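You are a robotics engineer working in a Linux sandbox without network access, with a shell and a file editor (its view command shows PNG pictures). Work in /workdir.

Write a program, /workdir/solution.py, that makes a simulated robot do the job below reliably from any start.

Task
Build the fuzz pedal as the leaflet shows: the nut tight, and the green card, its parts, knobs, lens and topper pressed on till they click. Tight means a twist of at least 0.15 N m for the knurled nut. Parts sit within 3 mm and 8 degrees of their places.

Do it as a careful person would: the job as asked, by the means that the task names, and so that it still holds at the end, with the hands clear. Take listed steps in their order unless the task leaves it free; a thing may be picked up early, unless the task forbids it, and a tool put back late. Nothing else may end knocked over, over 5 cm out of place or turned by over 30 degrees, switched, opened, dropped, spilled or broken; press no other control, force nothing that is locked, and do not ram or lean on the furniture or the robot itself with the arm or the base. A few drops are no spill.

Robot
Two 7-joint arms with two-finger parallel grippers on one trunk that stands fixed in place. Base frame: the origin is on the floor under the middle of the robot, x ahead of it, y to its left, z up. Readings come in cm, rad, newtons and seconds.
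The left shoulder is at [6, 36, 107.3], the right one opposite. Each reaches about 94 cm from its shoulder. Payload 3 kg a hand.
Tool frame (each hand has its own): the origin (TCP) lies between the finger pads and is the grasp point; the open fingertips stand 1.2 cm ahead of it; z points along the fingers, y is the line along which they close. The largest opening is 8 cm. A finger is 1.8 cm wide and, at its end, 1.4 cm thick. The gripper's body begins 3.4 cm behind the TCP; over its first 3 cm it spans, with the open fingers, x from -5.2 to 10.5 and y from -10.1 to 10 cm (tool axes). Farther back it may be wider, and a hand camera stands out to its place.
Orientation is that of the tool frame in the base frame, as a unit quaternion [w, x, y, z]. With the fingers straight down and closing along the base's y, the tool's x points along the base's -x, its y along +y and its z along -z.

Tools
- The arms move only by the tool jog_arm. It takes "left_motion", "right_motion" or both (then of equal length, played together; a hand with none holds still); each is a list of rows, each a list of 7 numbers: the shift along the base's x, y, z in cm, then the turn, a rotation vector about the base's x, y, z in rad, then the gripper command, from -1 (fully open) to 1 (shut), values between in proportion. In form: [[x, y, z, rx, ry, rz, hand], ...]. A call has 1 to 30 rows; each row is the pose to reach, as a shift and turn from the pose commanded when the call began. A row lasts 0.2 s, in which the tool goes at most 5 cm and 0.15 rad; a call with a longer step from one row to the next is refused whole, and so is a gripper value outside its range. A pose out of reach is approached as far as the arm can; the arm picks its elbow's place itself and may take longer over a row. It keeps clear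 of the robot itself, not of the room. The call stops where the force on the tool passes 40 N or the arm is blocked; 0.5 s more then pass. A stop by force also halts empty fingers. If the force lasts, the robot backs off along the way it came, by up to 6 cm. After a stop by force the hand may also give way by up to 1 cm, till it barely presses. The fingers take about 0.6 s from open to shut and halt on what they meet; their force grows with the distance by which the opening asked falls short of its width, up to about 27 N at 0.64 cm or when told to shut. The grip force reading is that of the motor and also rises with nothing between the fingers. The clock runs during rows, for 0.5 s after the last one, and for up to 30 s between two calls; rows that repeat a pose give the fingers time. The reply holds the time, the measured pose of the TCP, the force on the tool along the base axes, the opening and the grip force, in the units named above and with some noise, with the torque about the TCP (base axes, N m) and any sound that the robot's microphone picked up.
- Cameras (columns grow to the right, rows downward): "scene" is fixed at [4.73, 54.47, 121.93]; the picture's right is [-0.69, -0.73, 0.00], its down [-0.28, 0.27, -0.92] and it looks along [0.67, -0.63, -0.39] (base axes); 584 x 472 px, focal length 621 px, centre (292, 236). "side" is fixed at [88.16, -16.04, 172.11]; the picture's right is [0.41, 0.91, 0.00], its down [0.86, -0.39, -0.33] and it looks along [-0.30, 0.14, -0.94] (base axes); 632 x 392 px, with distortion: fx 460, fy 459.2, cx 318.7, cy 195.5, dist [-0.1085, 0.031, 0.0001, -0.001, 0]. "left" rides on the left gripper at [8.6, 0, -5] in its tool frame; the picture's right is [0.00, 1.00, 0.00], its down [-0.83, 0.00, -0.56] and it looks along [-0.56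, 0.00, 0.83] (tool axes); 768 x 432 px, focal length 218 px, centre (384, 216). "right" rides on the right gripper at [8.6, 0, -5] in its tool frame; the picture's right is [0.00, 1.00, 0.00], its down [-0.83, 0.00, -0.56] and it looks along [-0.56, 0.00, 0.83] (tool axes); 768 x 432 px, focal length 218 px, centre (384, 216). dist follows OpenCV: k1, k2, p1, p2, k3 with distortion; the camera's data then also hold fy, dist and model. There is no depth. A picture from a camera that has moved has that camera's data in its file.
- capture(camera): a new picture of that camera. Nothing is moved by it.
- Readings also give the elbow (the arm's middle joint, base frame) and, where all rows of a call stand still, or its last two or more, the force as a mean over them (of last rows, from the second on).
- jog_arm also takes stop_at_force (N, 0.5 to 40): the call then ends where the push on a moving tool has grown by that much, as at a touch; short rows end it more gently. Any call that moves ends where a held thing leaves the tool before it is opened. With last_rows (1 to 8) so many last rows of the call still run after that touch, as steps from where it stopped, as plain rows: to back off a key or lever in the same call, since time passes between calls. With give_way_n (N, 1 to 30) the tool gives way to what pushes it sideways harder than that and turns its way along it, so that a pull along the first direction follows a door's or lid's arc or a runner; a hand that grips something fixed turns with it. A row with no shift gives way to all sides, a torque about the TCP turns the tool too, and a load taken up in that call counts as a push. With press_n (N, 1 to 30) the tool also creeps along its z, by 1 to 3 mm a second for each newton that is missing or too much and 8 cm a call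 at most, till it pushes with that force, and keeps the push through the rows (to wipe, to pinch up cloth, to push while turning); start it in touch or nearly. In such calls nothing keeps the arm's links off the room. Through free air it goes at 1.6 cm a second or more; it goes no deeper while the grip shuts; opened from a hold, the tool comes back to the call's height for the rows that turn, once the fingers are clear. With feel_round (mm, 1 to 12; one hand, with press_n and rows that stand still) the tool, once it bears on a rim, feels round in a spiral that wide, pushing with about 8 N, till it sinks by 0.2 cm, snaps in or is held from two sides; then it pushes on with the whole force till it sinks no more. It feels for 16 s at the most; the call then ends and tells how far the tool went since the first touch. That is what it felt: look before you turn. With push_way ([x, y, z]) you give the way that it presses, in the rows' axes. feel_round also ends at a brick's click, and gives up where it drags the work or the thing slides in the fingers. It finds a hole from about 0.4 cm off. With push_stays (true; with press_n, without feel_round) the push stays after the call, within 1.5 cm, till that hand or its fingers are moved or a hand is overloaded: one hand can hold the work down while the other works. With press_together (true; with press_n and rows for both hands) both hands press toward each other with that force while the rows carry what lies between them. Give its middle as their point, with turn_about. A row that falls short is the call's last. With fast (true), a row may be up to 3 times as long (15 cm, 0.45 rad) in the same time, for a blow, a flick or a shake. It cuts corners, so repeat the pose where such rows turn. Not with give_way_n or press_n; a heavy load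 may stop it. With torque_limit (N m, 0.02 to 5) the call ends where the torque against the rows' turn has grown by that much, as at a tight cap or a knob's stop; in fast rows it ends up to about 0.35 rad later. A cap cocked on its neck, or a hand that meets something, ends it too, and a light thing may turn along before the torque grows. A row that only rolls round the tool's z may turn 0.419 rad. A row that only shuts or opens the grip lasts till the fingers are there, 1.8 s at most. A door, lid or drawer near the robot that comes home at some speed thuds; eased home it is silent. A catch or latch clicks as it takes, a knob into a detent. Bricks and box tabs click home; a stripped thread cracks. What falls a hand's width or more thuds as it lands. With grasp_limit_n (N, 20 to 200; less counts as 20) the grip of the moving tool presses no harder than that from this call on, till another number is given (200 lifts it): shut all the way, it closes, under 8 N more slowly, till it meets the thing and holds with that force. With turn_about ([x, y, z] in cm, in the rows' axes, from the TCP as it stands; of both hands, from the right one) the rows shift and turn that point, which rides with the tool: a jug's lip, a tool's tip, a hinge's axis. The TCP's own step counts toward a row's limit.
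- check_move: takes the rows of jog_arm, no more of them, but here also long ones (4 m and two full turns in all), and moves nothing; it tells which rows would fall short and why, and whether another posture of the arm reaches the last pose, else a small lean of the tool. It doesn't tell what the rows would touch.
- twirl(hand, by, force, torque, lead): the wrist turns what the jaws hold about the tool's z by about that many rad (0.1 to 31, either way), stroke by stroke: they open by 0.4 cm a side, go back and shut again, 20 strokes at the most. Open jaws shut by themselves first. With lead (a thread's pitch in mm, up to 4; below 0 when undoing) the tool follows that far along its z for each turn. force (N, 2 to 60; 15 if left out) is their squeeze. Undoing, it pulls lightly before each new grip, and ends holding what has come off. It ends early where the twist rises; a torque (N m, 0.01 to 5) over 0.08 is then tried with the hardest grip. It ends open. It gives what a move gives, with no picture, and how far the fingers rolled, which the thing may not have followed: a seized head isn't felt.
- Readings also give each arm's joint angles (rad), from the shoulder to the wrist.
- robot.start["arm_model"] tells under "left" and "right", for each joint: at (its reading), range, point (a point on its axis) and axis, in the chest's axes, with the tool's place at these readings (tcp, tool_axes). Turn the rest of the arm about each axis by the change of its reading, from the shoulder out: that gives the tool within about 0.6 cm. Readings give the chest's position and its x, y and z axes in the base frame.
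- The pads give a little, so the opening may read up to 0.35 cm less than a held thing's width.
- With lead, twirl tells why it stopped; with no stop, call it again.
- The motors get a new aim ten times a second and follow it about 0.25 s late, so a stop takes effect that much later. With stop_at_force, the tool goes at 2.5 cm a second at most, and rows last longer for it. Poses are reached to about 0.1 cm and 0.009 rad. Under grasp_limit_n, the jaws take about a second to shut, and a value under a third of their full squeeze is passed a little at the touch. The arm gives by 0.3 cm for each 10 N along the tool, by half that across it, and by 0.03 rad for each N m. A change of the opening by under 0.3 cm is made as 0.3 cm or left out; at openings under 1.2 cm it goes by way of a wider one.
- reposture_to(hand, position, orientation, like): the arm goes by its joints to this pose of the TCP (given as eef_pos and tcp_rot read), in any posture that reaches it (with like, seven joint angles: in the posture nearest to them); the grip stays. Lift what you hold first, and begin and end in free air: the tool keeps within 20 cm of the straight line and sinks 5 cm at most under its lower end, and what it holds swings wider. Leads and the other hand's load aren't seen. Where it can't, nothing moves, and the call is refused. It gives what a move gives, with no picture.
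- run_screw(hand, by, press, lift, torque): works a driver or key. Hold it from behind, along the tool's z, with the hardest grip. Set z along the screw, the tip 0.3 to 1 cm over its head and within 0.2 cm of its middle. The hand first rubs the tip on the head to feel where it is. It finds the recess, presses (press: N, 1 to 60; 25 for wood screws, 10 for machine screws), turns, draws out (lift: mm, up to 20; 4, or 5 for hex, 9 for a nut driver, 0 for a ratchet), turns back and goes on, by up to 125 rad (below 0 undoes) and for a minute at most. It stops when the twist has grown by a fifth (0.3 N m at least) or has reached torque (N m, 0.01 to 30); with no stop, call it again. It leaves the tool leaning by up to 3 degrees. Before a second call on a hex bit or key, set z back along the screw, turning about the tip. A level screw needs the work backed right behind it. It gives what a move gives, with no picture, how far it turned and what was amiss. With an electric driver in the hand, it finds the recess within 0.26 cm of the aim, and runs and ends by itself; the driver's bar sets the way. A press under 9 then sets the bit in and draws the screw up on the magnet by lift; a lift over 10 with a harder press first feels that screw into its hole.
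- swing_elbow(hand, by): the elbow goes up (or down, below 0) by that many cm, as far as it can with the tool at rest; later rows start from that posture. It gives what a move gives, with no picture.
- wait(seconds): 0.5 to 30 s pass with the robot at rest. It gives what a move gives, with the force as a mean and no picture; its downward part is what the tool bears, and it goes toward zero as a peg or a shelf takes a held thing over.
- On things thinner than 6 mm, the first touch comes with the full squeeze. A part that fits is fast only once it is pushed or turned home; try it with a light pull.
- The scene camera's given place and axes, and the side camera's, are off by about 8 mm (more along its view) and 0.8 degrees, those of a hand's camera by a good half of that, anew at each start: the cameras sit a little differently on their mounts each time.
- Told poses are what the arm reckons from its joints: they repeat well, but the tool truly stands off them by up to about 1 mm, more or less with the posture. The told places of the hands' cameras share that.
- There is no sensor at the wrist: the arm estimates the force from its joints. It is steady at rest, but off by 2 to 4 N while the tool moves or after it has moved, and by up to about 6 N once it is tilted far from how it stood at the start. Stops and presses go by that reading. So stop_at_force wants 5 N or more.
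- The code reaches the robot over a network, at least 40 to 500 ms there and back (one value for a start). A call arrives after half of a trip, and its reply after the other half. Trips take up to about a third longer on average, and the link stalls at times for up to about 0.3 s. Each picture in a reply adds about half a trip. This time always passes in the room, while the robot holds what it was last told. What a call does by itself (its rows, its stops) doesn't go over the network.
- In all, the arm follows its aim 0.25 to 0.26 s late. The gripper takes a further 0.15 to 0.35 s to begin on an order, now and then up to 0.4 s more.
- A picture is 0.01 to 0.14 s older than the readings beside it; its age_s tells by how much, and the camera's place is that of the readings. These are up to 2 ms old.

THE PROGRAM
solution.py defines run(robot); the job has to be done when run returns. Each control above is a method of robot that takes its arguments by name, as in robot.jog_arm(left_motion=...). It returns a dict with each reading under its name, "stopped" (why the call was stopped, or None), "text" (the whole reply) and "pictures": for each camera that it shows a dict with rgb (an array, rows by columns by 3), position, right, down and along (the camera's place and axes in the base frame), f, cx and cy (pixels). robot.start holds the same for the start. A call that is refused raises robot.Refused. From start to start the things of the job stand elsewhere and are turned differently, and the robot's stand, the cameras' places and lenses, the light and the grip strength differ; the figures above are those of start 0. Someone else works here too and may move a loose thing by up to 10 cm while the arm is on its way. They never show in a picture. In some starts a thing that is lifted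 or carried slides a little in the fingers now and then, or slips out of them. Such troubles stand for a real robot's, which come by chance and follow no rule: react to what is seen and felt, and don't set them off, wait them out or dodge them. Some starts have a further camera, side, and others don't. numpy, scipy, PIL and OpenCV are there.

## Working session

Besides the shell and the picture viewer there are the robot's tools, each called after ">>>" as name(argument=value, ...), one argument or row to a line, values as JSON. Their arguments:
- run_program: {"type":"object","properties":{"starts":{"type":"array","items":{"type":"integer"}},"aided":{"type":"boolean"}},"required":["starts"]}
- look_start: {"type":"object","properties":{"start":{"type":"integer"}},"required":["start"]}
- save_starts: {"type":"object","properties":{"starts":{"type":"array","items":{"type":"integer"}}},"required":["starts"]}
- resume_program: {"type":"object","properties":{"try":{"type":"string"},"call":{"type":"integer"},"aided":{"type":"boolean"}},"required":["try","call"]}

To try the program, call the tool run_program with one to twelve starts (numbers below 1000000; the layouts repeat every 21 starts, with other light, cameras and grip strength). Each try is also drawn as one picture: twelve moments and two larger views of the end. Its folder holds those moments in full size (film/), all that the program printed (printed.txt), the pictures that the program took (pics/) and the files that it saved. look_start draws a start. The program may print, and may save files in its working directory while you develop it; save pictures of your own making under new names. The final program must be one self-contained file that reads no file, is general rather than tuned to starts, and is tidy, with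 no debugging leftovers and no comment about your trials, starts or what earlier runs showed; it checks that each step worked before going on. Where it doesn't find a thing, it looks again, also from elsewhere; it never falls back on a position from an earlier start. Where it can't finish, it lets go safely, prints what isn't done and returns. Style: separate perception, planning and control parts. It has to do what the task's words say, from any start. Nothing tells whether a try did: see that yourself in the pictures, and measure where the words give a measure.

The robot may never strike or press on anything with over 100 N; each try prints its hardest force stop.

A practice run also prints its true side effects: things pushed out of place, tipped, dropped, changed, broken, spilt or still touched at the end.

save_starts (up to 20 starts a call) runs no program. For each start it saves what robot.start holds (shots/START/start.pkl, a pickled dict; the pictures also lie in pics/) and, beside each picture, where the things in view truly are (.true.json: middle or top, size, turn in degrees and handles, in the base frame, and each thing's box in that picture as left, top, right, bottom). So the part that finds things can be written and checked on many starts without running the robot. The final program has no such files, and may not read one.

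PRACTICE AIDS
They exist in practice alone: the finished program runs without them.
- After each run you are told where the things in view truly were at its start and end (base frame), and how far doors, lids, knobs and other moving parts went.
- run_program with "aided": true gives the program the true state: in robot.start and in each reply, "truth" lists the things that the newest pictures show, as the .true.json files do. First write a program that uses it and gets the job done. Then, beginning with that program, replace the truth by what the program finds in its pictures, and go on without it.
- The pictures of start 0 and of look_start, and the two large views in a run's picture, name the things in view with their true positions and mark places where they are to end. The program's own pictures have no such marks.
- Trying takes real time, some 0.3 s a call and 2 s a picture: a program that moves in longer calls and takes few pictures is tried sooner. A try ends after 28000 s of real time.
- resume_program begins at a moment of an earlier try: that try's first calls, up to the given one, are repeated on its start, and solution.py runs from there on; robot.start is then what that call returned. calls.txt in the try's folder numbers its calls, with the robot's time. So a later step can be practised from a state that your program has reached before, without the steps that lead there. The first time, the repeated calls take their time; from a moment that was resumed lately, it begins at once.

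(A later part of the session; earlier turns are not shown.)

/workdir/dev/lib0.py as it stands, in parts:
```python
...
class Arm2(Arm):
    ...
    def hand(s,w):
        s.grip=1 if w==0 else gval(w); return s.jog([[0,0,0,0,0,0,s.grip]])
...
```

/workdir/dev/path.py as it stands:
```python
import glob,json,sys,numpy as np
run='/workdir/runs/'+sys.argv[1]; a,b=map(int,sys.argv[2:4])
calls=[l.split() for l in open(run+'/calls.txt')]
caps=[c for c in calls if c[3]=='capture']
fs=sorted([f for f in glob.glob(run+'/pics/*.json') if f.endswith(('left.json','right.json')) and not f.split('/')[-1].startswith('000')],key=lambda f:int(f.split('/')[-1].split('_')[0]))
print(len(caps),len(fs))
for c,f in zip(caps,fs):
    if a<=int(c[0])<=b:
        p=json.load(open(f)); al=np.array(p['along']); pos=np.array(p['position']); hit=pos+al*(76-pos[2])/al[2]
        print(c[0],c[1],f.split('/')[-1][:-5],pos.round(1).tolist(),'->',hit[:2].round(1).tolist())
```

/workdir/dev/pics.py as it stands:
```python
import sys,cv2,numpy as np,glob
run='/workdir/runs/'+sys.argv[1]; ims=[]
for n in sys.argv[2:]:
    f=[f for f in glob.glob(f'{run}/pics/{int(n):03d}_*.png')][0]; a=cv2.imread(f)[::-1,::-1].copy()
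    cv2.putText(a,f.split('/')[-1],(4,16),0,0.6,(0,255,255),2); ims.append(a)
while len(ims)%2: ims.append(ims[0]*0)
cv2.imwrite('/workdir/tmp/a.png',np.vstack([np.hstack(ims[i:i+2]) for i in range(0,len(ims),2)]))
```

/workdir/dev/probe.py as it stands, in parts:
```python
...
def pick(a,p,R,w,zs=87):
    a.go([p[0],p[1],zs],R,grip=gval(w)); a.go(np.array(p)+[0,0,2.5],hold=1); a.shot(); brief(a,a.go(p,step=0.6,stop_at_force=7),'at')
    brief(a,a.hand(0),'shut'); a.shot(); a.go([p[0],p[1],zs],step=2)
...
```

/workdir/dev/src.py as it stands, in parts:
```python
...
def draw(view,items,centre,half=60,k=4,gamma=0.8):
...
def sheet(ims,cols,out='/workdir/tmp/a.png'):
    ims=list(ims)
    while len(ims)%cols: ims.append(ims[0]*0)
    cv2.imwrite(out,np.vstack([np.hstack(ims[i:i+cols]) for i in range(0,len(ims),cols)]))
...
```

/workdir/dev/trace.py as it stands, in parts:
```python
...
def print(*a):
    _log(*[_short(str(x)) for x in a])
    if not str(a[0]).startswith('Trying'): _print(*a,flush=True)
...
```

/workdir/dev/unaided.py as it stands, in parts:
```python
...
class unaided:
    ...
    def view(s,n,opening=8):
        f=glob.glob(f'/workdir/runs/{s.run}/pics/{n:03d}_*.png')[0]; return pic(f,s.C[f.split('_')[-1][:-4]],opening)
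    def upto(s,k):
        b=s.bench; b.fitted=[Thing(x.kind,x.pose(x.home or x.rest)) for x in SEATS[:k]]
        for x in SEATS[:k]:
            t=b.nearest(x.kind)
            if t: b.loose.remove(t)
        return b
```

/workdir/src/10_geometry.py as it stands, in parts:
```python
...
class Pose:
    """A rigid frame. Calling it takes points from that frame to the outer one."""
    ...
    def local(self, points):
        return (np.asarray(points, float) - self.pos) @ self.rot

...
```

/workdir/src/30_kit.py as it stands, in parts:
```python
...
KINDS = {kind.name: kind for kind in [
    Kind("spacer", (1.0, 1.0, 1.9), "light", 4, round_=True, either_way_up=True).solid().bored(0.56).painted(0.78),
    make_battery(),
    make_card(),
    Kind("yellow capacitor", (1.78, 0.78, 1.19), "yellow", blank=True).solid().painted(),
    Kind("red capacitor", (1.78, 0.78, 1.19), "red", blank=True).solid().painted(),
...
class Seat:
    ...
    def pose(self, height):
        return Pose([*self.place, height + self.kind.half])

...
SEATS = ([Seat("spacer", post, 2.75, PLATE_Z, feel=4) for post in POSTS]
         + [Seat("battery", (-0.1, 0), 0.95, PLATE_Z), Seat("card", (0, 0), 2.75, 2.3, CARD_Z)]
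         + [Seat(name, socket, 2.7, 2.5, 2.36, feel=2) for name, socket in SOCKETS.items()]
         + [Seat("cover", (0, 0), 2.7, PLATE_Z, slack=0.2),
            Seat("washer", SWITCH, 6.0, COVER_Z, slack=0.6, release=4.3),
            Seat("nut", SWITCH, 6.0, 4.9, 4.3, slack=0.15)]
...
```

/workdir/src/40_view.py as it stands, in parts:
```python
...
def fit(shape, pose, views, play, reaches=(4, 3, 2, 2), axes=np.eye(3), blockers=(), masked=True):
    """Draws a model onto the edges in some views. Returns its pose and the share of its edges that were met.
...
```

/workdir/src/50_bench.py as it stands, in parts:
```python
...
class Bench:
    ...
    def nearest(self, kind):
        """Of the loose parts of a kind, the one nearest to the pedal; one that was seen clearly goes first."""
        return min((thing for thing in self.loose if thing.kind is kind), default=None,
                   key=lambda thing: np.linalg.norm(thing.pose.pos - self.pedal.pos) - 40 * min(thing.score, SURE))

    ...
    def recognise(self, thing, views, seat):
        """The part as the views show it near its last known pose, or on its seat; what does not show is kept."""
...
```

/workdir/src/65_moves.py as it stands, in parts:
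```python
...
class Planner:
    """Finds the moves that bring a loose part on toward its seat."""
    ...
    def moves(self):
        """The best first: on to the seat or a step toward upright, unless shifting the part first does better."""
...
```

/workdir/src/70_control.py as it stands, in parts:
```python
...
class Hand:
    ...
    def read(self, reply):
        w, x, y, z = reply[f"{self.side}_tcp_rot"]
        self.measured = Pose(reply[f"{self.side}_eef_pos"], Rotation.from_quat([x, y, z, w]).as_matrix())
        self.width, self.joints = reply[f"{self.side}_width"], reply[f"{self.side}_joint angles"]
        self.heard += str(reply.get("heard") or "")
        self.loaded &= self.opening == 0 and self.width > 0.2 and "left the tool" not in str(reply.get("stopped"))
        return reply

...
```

```bash
cd /workdir; python3 dev/path.py 044_start163 540 740 | awk '{print $1,$2,$3,$4,$5,$6,$8,$9}' | cut -c1-70;  python3 - <<'EOF'
L=[l.split() for l in open('/workdir/runs/044_start163/calls.txt')]
print(' '.join(f"{x[3][:3] if x[3]!='capture' else 'PIC'+x[0]}:{float(x[1])-float(L[k-1][1]):.1f}" for k,x in list(enumerate(L))[540:660]))
EOF
```

```text
168 168      
548 1145.3 601_right [63.0, -14.8, 85.8] [58.2, -12.0]
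552 1154.6 606_right [53.3, -13.8, 85.7] [64.4, -13.8]
556 1164.1 610_right [63.0, -14.8, 85.7] [58.3, -12.1]
560 1172.5 614_right [41.3, 4.9, 93.0] [45.6, 4.8]
563 1175.2 617_right [41.2, -8.2, 93.0] [45.5, -8.2]
566 1178.0 620_right [41.3, -21.2, 93.0] [45.6, -21.2]
569 1180.5 623_right [52.4, -21.1, 93.0] [56.6, -21.1]
572 1183.2 626_right [52.3, -8.1, 93.0] [56.5, -8.1]
575 1186.0 629_right [52.3, 4.9, 93.0] [56.5, 4.9]
578 1194.0 632_right [56.4, -17.5, 86.6] [53.5, -12.3]
583 1204.6 637_right [48.8, -22.3, 86.0] [53.6, -17.5]
594 1228.6 649_right [45.8, -1.1, 86.6] [51.7, -1.1]
601 1242.2 656_right [45.8, -1.1, 86.6] [51.8, -1.1]
608 1254.9 663_right [45.8, -1.2, 86.6] [51.7, -1.1]
615 1267.5 670_right [45.7, -1.1, 86.5] [51.7, -1.1]
622 1280.2 678_right [45.8, -1.1, 86.6] [51.7, -1.1]
629 1292.9 685_right [45.8, -1.2, 86.6] [51.7, -1.2]
636 1305.5 692_right [45.8, -1.1, 86.6] [51.7, -1.1]
643 1318.0 699_right [45.8, -1.2, 86.6] [51.8, -1.2]
648 1325.8 704_right [43.5, -8.6, 86.0] [46.9, -2.7]
653 1336.9 709_right [40.6, 0.4, 89.8] [45.4, 8.6]
661 1352.9 718_right [44.1, 6.2, 90.6] [48.2, 13.4]
665 1363.1 722_left [47.5, 12.3, 90.8] [38.9, -2.6]
668 1367.3 725_left [53.4, -16.4, 86.9] [50.4, -21.7]
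673 1374.6 730_left [48.2, -10.6, 86.3] [51.7, -16.7]
678 1387.2 735_left [40.8, 15.4, 89.9] [45.4, 7.2]
686 1400.5 743_left [44.0, 9.6, 91.9] [48.4, 2.0]
689 1405.1 746_left [49.3, 10.4, 92.0] [33.4, 1.3]
jog:1.4 jog:5.2 jog:1.0 rep:1.6 che:0.4 jog:5.2 jog:1.4 PIC548:0.3 che:1.2 jog:5.2 jog:2.6 PIC552:0.3 che:1.4 jog:5.2 jog:2.6 PIC556:0.3 che:1.5 jog:5.2 jog:1.4 PIC560:0.3 che:0.4 jog:2.0 PIC563:0.3 che:0.5 jog:2.0 PIC566:0.3 che:0.4 jog:1.8 PIC569:0.3 che:0.4 jog:2.0 PIC572:0.3 che:0.5 jog:2.0 PIC575:0.3 che:2.7 jog:5.0 PIC578:0.3 che:3.6 che:0.3 jog:1.4 jog:5.0 PIC583:0.3 jog:1.7 jog:4.5 jog:1.9 jog:3.2 jog:3.2 jog:1.8 jog:1.6 che:0.4 jog:1.4 jog:4.1 PIC594:0.2 jog:4.1 jog:1.4 jog:2.5 rep:1.6 che:0.5 jog:3.2 PIC601:0.3 jog:3.9 jog:1.4 jog:2.5 rep:1.0 che:0.4 jog:3.2 PIC608:0.3 jog:3.9 jog:1.3 jog:2.5 rep:1.0 che:0.4 jog:3.2 PIC615:0.3 jog:3.8 jog:1.4 jog:2.5 rep:1.1 che:0.4 jog:3.3 PIC622:0.2 jog:3.9 jog:1.4 jog:2.5 rep:1.0 che:0.5 jog:3.2 PIC629:0.2 jog:3.8 jog:1.4 jog:2.5 rep:1.0 che:0.4 jog:3.2 PIC636:0.3 jog:3.7 jog:1.4 jog:2.5 rep:1.0 che:0.4 jog:3.3 PIC643:0.2 che:1.2 che:0.4 jog:1.4 jog:4.4 PIC648:0.4 jog:1.6 jog:4.6 jog:1.8 jog:2.8 PIC653:0.3 jog:1.8 jog:5.8 jog:1.7 jog:1.7 che:0.3 jog:1.5 jog:2.9
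```

```bash
cd /workdir && python3 dev/path.py 044_start163 440 548 | awk '{print $1,$2,$3,$4,$5,$6,$8,$9}' | cut -c1-70;  python3 - <<'EOF'
L=[l.split() for l in open('/workdir/runs/044_start163/calls.txt')]
print(' '.join(f"{x[3][:3] if x[3]!='capture' else 'PIC'+x[0]}:{float(x[1])-float(L[k-1][1]):.1f}" for k,x in list(enumerate(L))[470:548]))
EOF
```

```text
168 168      
442 945.4 492_right [55.1, -15.7, 89.2] [55.1, -8.4]
446 953.0 496_right [50.8, -11.2, 89.3] [63.9, -18.9]
451 965.2 501_left [62.0, -9.8, 95.8] [42.1, -21.1]
454 969.9 504_left [39.3, -14.0, 86.1] [34.4, -16.8]
458 978.7 508_left [32.6, -15.0, 86.1] [44.2, -15.0]
462 986.9 513_left [41.6, -8.1, 86.1] [35.7, -18.1]
465 994.7 516_left [41.0, 45.9, 93.1] [45.3, 45.9]
471 1004.2 522_left [41.0, 33.9, 93.0] [45.3, 33.9]
474 1006.8 525_left [41.1, 21.9, 93.0] [45.4, 21.9]
477 1009.3 528_left [52.1, 22.0, 93.0] [56.4, 22.0]
480 1011.9 531_left [52.0, 34.0, 93.0] [56.3, 34.0]
483 1014.4 534_left [52.0, 46.0, 93.0] [56.3, 45.9]
487 1024.3 538_right [41.2, 4.9, 93.0] [45.4, 4.9]
490 1027.0 541_right [41.3, -8.1, 93.0] [45.5, -8.1]
493 1029.7 544_right [41.3, -21.1, 93.0] [45.5, -21.1]
496 1032.3 547_right [52.3, -21.1, 93.0] [56.5, -21.1]
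499 1035.0 550_right [52.3, -8.1, 93.0] [56.5, -8.1]
502 1037.7 554_right [52.2, 4.9, 93.0] [56.4, 4.9]
505 1043.9 557_right [35.2, -7.6, 85.9] [40.6, -7.6]
509 1052.0 561_right [41.5, -10.1, 85.7] [31.9, -4.6]
514 1064.7 566_left [37.2, 0.4, 85.7] [37.2, -10.8]
517 1071.0 569_left [37.5, -11.7, 86.7] [37.5, -17.6]
520 1075.8 572_left [44.5, -9.6, 86.7] [33.7, -15.8]
525 1088.1 577_right [37.6, -21.6, 86.7] [37.6, -9.4]
532 1107.0 585_right [62.3, 17.6, 86.3] [57.3, 20.5]
536 1116.0 589_right [52.5, 18.6, 86.4] [64.4, 18.7]
548 1145.3 601_right [63.0, -14.8, 85.8] [58.2, -12.0]
PIC471:0.3 che:0.4 jog:1.9 PIC474:0.3 che:0.4 jog:1.8 PIC477:0.3 che:0.5 jog:1.8 PIC480:0.3 che:0.4 jog:1.8 PIC483:0.3 jog:5.1 che:0.3 jog:4.2 PIC487:0.3 che:0.4 jog:2.0 PIC490:0.3 che:0.4 jog:2.0 PIC493:0.3 che:0.5 jog:1.8 PIC496:0.3 che:0.4 jog:2.0 PIC499:0.3 che:0.4 jog:2.0 PIC502:0.3 che:3.1 jog:2.9 PIC505:0.2 che:1.2 jog:5.2 jog:1.4 PIC509:0.3 jog:6.3 jog:1.0 che:0.3 jog:4.8 PIC514:0.3 che:3.8 jog:2.2 PIC517:0.3 che:1.1 jog:3.4 PIC520:0.3 jog:6.5 jog:1.4 che:0.3 jog:3.8 PIC525:0.3 jog:5.1 jog:3.9 rep:2.7 che:0.3 jog:5.2 jog:1.4 PIC532:0.3 che:1.3 jog:5.2 jog:2.2 PIC536:0.3 che:3.8 jog:5.3 jog:2.1 jog:1.6 jog:1.4 jog:5.2 jog:1.0 rep:1.6 che:0.4 jog:5.2 jog:1.4 PIC548:0.3
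```

```bash
cd /workdir && python3 dev/path.py 044_start163 385 446 | awk '{print $1,$2,$3,$4,$5,$6,$8,$9}' | cut -c1-70;  python3 - <<'EOF'
L=[l.split() for l in open('/workdir/runs/044_start163/calls.txt')]
print(' '.join(f"{x[3][:3] if x[3]!='capture' else 'PIC'+x[0]}:{float(x[1])-float(L[k-1][1]):.1f}" for k,x in list(enumerate(L))[385:452]))
EOF
```

```text
168 168      
385 799.9 432_right [43.9, 11.9, 89.4] [57.2, 4.2]
394 820.4 441_right [42.9, 16.7, 88.2] [42.9, 23.5]
399 827.2 446_right [34.4, 19.2, 88.6] [42.9, 18.6]
404 840.9 451_right [40.7, 7.9, 87.6] [48.4, 7.9]
411 854.7 459_right [47.2, 7.8, 88.6] [54.2, 7.8]
415 862.6 463_right [53.5, 5.4, 88.6] [41.0, 12.7]
418 867.6 466_right [55.9, -15.3, 87.6] [52.7, -9.8]
422 875.4 470_right [46.7, -15.9, 86.6] [53.6, -14.0]
427 887.4 475_right [36.8, 5.6, 89.6] [45.6, 8.0]
442 945.4 492_right [55.1, -15.7, 89.2] [55.1, -8.4]
446 953.0 496_right [50.8, -11.2, 89.3] [63.9, -18.9]
che:1.4 jog:5.4 jog:1.2 jog:5.4 jog:1.6 che:0.4 jog:1.4 jog:3.4 PIC394:0.3 che:0.6 che:0.3 jog:3.8 jog:1.8 PIC399:0.3 jog:1.7 jog:6.0 jog:2.3 jog:3.4 PIC404:0.3 jog:1.9 jog:5.7 jog:1.7 jog:2.2 che:0.4 jog:1.6 PIC411:0.3 che:0.6 jog:5.2 jog:1.8 PIC415:0.3 che:2.1 jog:2.6 PIC418:0.3 che:2.1 che:0.4 jog:5.0 PIC422:0.3 jog:1.6 jog:4.6 jog:1.8 jog:3.6 PIC427:0.4 jog:1.8 jog:1.4 jog:17.4 jog:17.0 jog:3.9 jog:1.6 jog:1.8 jog:1.6 jog:1.6 jog:1.4 jog:2.1 rep:1.8 che:0.5 jog:3.8 PIC442:0.3 che:1.1 jog:5.1 jog:1.0 PIC446:0.4 jog:5.3 che:0.3 jog:5.2 jog:1.1 PIC451:0.3 che:1.6
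```

```bash
cd /workdir && python3 dev/pics.py 044_start163 463 475 492 496 632 649
```

```text
(no output)
```

View /workdir/tmp/a.png

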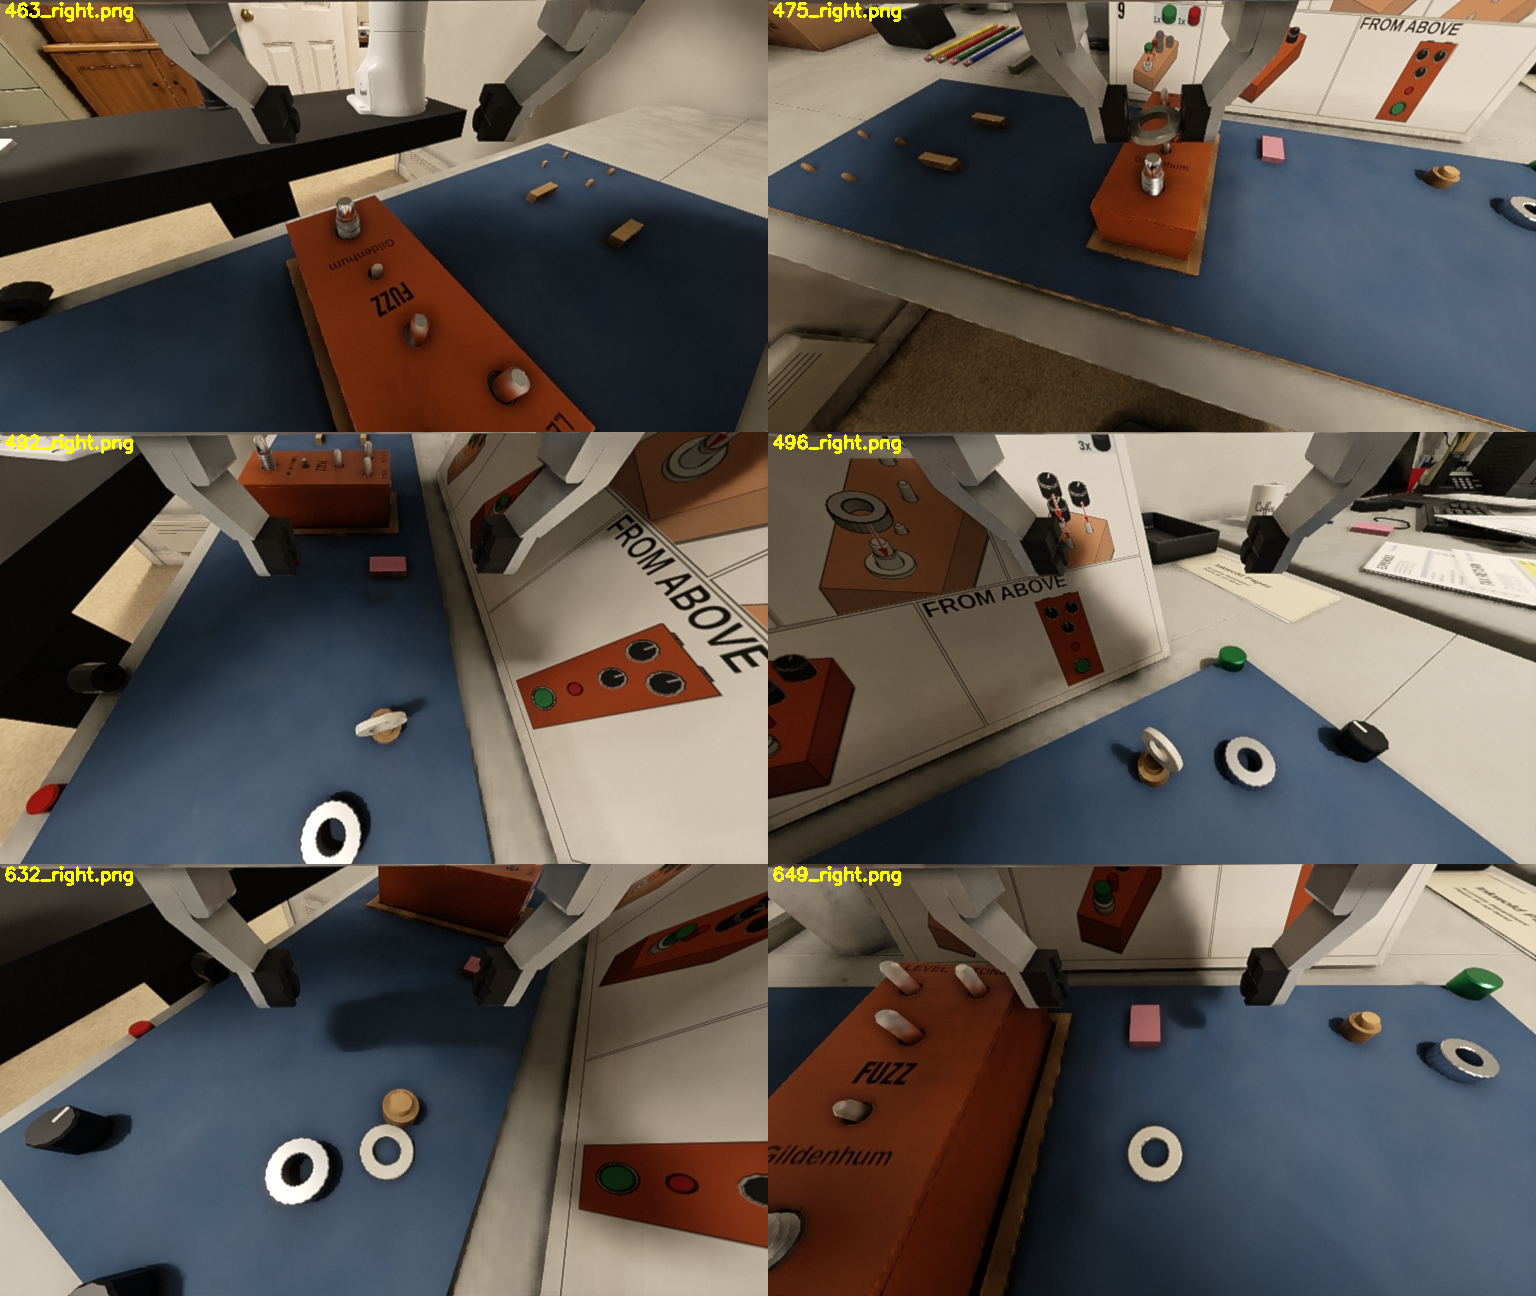

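```bash
cd /workdir && ls -d runs/0[2-4]*_start* | wc -l; cat runs/0[2-4]*/trace.txt runs/039*/printed.txt runs/04[34]*/printed.txt 2>/dev/null | grep -o "Trying again: .*" | sed 's/stopped in row [0-9]* ([a-z]* hand)://; s/; the commanded.*//' | sort | uniq -c | sort -rn | head -30; grep -l "washer did not sink" runs/*/trace.txt runs/*/printed.txt
cat > tmp/t163.py <<'EOF'
exec(open('/workdir/dev/unaided.py').read())
U=unaided('044_start163'); B=U.upto(10); k=KINDS['washer']; seat=SEATS[10]
th=B.nearest(k); th.pose=Pose([47.7,-1.1,76.145])
for n in (649,656,663,670,678,685,692,699):
    s=B.recognise(th,[U.view(n)],seat); th.pose=s.pose
    ms=list(islice(Planner(B,th,seat,'right').moves(),1)); print(n,s.pose.pos,round(s.score,2),[(round(m.cost,1),round(m.grip.depth,3),m.pick.round(2),bool(m.seat)) for m in ms])
EOF
python3 tmp/t163.py; cat src/20_hand.py
```

```text
134
     45 Trying again: no arm reaches there.
     31 Trying again: the knob is no longer there.
     25 Trying again: the battery cannot be taken where it lies.
     24 Trying again: the spacer cannot be taken where it lies.
     24 Trying again: the arm fell short.
     24 Trying again: dropped on purpose.
     23 Trying again: the cover cannot be taken where it lies.
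     21 Trying again: the held thing left the tool
     20 Trying again: there is no room to take the chip.
     19 Trying again: the fingers missed the yellow capacitor.
     18 Trying again: the arm was blocked (forearm on something outside)
     13 Trying again: there is no room to take the nut.
     11 Trying again:  the held thing left the tool
     10 Trying again: the spacer is no longer there.
     10 Trying again: the fingers met something beside the red capacitor.
      9 Trying again: the lens is no longer there.
      7 Trying again: there is no room to take the washer.
      7 Trying again: the fingers met something beside the battery.
      7 Trying again: the arm was blocked
      6 Trying again: the fingers met something beside the nut.
      5 Trying again: the red capacitor is no longer there.
      5 Trying again: the fingers missed the spacer.
      5 Trying again:  the force on the tool passed its limit at 40 N (the readings are from after the stop)
      4 Trying again: the yellow capacitor is no longer there.
      4 Trying again: the battery did not sink on to its seat.
      3 Trying again: the chip is no longer there.
      2 Trying again: the fingers missed the nut.
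      2 Trying again:  the arm was blocked
      1 Trying again: the yellow capacitor did not sink on to its seat.
      1 Trying again: the washer did not sink on to its seat.
runs/044_start163/printed.txt
649 [47.751 -1.094 76.144] 1.09 []
656 [47.734 -1.11  76.142] 1.07 []
663 [47.773 -1.095 76.142] 1.04 []
670 [47.751 -1.1   76.141] 1.06 []
678 [47.741 -1.107 76.14 ] 1.03 []
685 [47.761 -1.113 76.142] 1.0 []
692 [47.733 -1.106 76.142] 1.02 []
699 [47.735 -1.115 76.141] 1.05 []
# ---------------------------------------------------------------------------
# Model of the hand (tool frame)
# ---------------------------------------------------------------------------

SHOULDERS = {"left": np.array([6.0, 36.0, 107.3]), "right": np.array([6.0, -36.0, 107.3])}
CAMERA_MOUNT = Pose([8.62, 0.0, -5.05], spin(-34.2, Y) @ spin(90))
FINGERTIP, WRIST = 1.22, -20.7

# Cuts through a finger and through the rest of the hand: z, x from and to, y from and to.
FINGER_CUTS = [(FINGERTIP, -0.88, 0.88, 0.0, 1.35), (-0.55, -0.9, 0.9, 0.0, 1.5),
               (-2.1, -1.03, 1.03, 0.0, 2.6), (-3.5, -1.05, 1.05, 0.0, 2.6)]
BODY_CUTS = [[(-3.45, -1.6, 1.6, -9.7, 9.7), (-3.9, -2.3, 2.3, -10.1, 10.1), (-10.0, -3.2, 3.2, -10.4, 10.4)],
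             [(-4.6, -5.3, 0.0, -1.8, 1.8), (-10.0, -5.3, 0.0, -1.8, 1.8)],
             [(-4.8, 7.0, 9.5, -1.4, 1.4), (-7.0, 4.0, 11.3, -1.4, 1.4), (-10.0, 2.0, 9.5, -1.4, 1.4)],
             [(-10.0, -5.5, 5.5, -5.5, 5.5), (-28.0, -6.5, 6.5, -6.5, 6.5)]]

# Straight edges of a shut finger, and of the gripper's body, that the hand's own camera sees.
FINGER_EDGES = np.array([[[0.687, -0.596, 1.077], [0.631, -0.147, 1.112]],
                         [[0.917, -1.415, 0.91], [0.932, -1.426, -0.301]],
                         [[0.902, -0.927, 0.802], [0.923, -0.928, -0.365]],
                         [[0.937, -1.573, -0.669], [1.029, -2.288, -1.882]],
                         [[1.061, -2.524, -2.219], [1.062, -2.53, -3.07]],
                         [[0.804, -0.789, -0.645], [-0.409, -0.79, -0.642]],
                         [[-0.879, -0.774, -0.596], [-0.904, -1.184, -1.36]]])
BODY_EDGE = np.array([[1.568, -6.0, -3.505], [1.568, 6.0, -3.505]])


def cut_corners(cut):
    z, x0, x1, y0, y1 = cut
    return np.array([[x0, y0, z], [x1, y0, z], [x1, y1, z], [x0, y1, z]])


def both_fingers(points, opening):
    moved = points + Y * opening / 2
    return moved, moved * [1, -1, 1]


def skin(cuts, spacing):
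    """Points spread over the sides and the tip of a body given by its cuts."""
    def spread(a, b):
        return np.linspace(a, b, 2 + int(np.abs(b - a).max() / spacing))

    rings = [cut_corners(c) for c in cuts]
    points = [spread(a, b) for a, b in zip(spread(rings[0][0], rings[0][1]), spread(rings[0][3], rings[0][2]))]
    for first, second in zip(rings, rings[1:]):
        for ring in np.linspace(first, second, 2 + int(abs(second[0, 2] - first[0, 2]) / (2 * spacing)))[1:]:
            points += [spread(ring[i - 1], ring[i])[1:] for i in range(4)]
    return np.vstack(points)


FINGER_SKIN = skin(FINGER_CUTS, 0.22)
BODY_SKIN = np.vstack([skin(cuts, 0.7 if cuts[0][0] > -10 else 2.0) for cuts in BODY_CUTS])


@lru_cache(maxsize=32)
def hand_edges(opening):
    shape = Shape(0.12)
    for edge in FINGER_EDGES * [1, -1, 1]:
        for a, b in both_fingers(edge, opening):
            shape.line(a, b, X)
    shape.spacing = 0.5
    return shape.line(*BODY_EDGE, X)
```

```bash
cd /workdir && cat > tmp/t163b.py <<'EOF'
exec(open('/workdir/dev/unaided.py').read())
U=unaided('044_start163'); B=U.upto(10); k=KINDS['cover']; P=B.pedal@SEATS[9].pose(SEATS[9].rest); ims=[]
for ns in ((459,463),(475,),(492,),(538,554),(614,629),(718,722)):
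    vs=[U.view(n) for n in ns]; p,met=fit(k.shape,P,vs,(.3,.3,.3,4,4,4),(6,5,4,3,2,2))
    print(ns,B.pedal.local(p.pos),round(p.tilt,1),round(p.yaw,1),p.rot[:,2],round(met,2))
    ims.append(draw(vs[0],[(k.shape,P)],P.pos,130,2))
sheet(ims,3)
v=U.view(475,2.3); ims=[draw(v,[],v.hand.pos+[0,0,-.5],45,6)]
cv2.imwrite('/workdir/tmp/b.png',ims[0])
EOF
python3 tmp/t163b.py
```

```text
(459, 463) [-0.023 -0.065  2.112] 0.5 -0.6 [-0.007 -0.005  1.   ] 0.56
(475,) [-0.017 -0.07   2.145] 0.6 -0.6 [-0.003  0.009  1.   ] 0.42
(492,) [ 0.082 -0.068  2.376] 2.4 -0.6 [ 0.003 -0.042  0.999] 0.59
(538, 554) [0.023 0.088 2.326] 2.2 -0.6 [-0.001 -0.039  0.999] 0.63
(614, 629) [0.029 0.087 2.321] 2.4 -0.6 [-0.005 -0.042  0.999] 0.62
(718, 722) [0.019 0.147 2.281] 5.3 -0.6 [ 0.005 -0.092  0.996] 0.55
```

View /workdir/tmp/b.png

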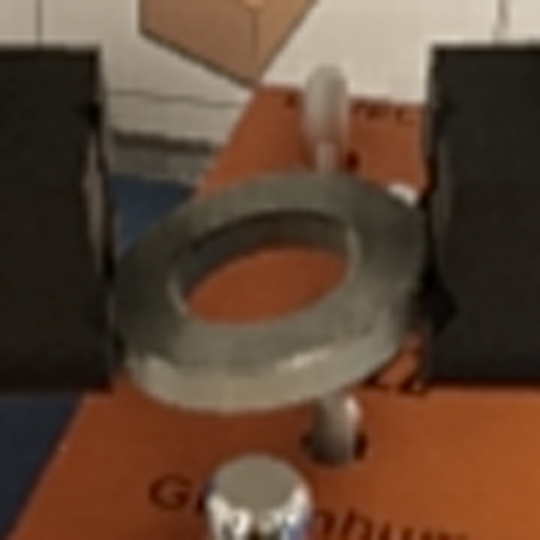

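```bash
cd /workdir && wc -l src/*.py && diff solution.py keep/solution_044.py && echo same
```

```text
    15 src/00_head.py
   158 src/10_geometry.py
    62 src/20_hand.py
   246 src/30_kit.py
    38 src/35_relief.py
   258 src/40_view.py
   294 src/45_match.py
   257 src/50_bench.py
   135 src/60_room.py
   288 src/65_moves.py
   135 src/70_control.py
   401 src/80_job.py
  2287 total
same
```

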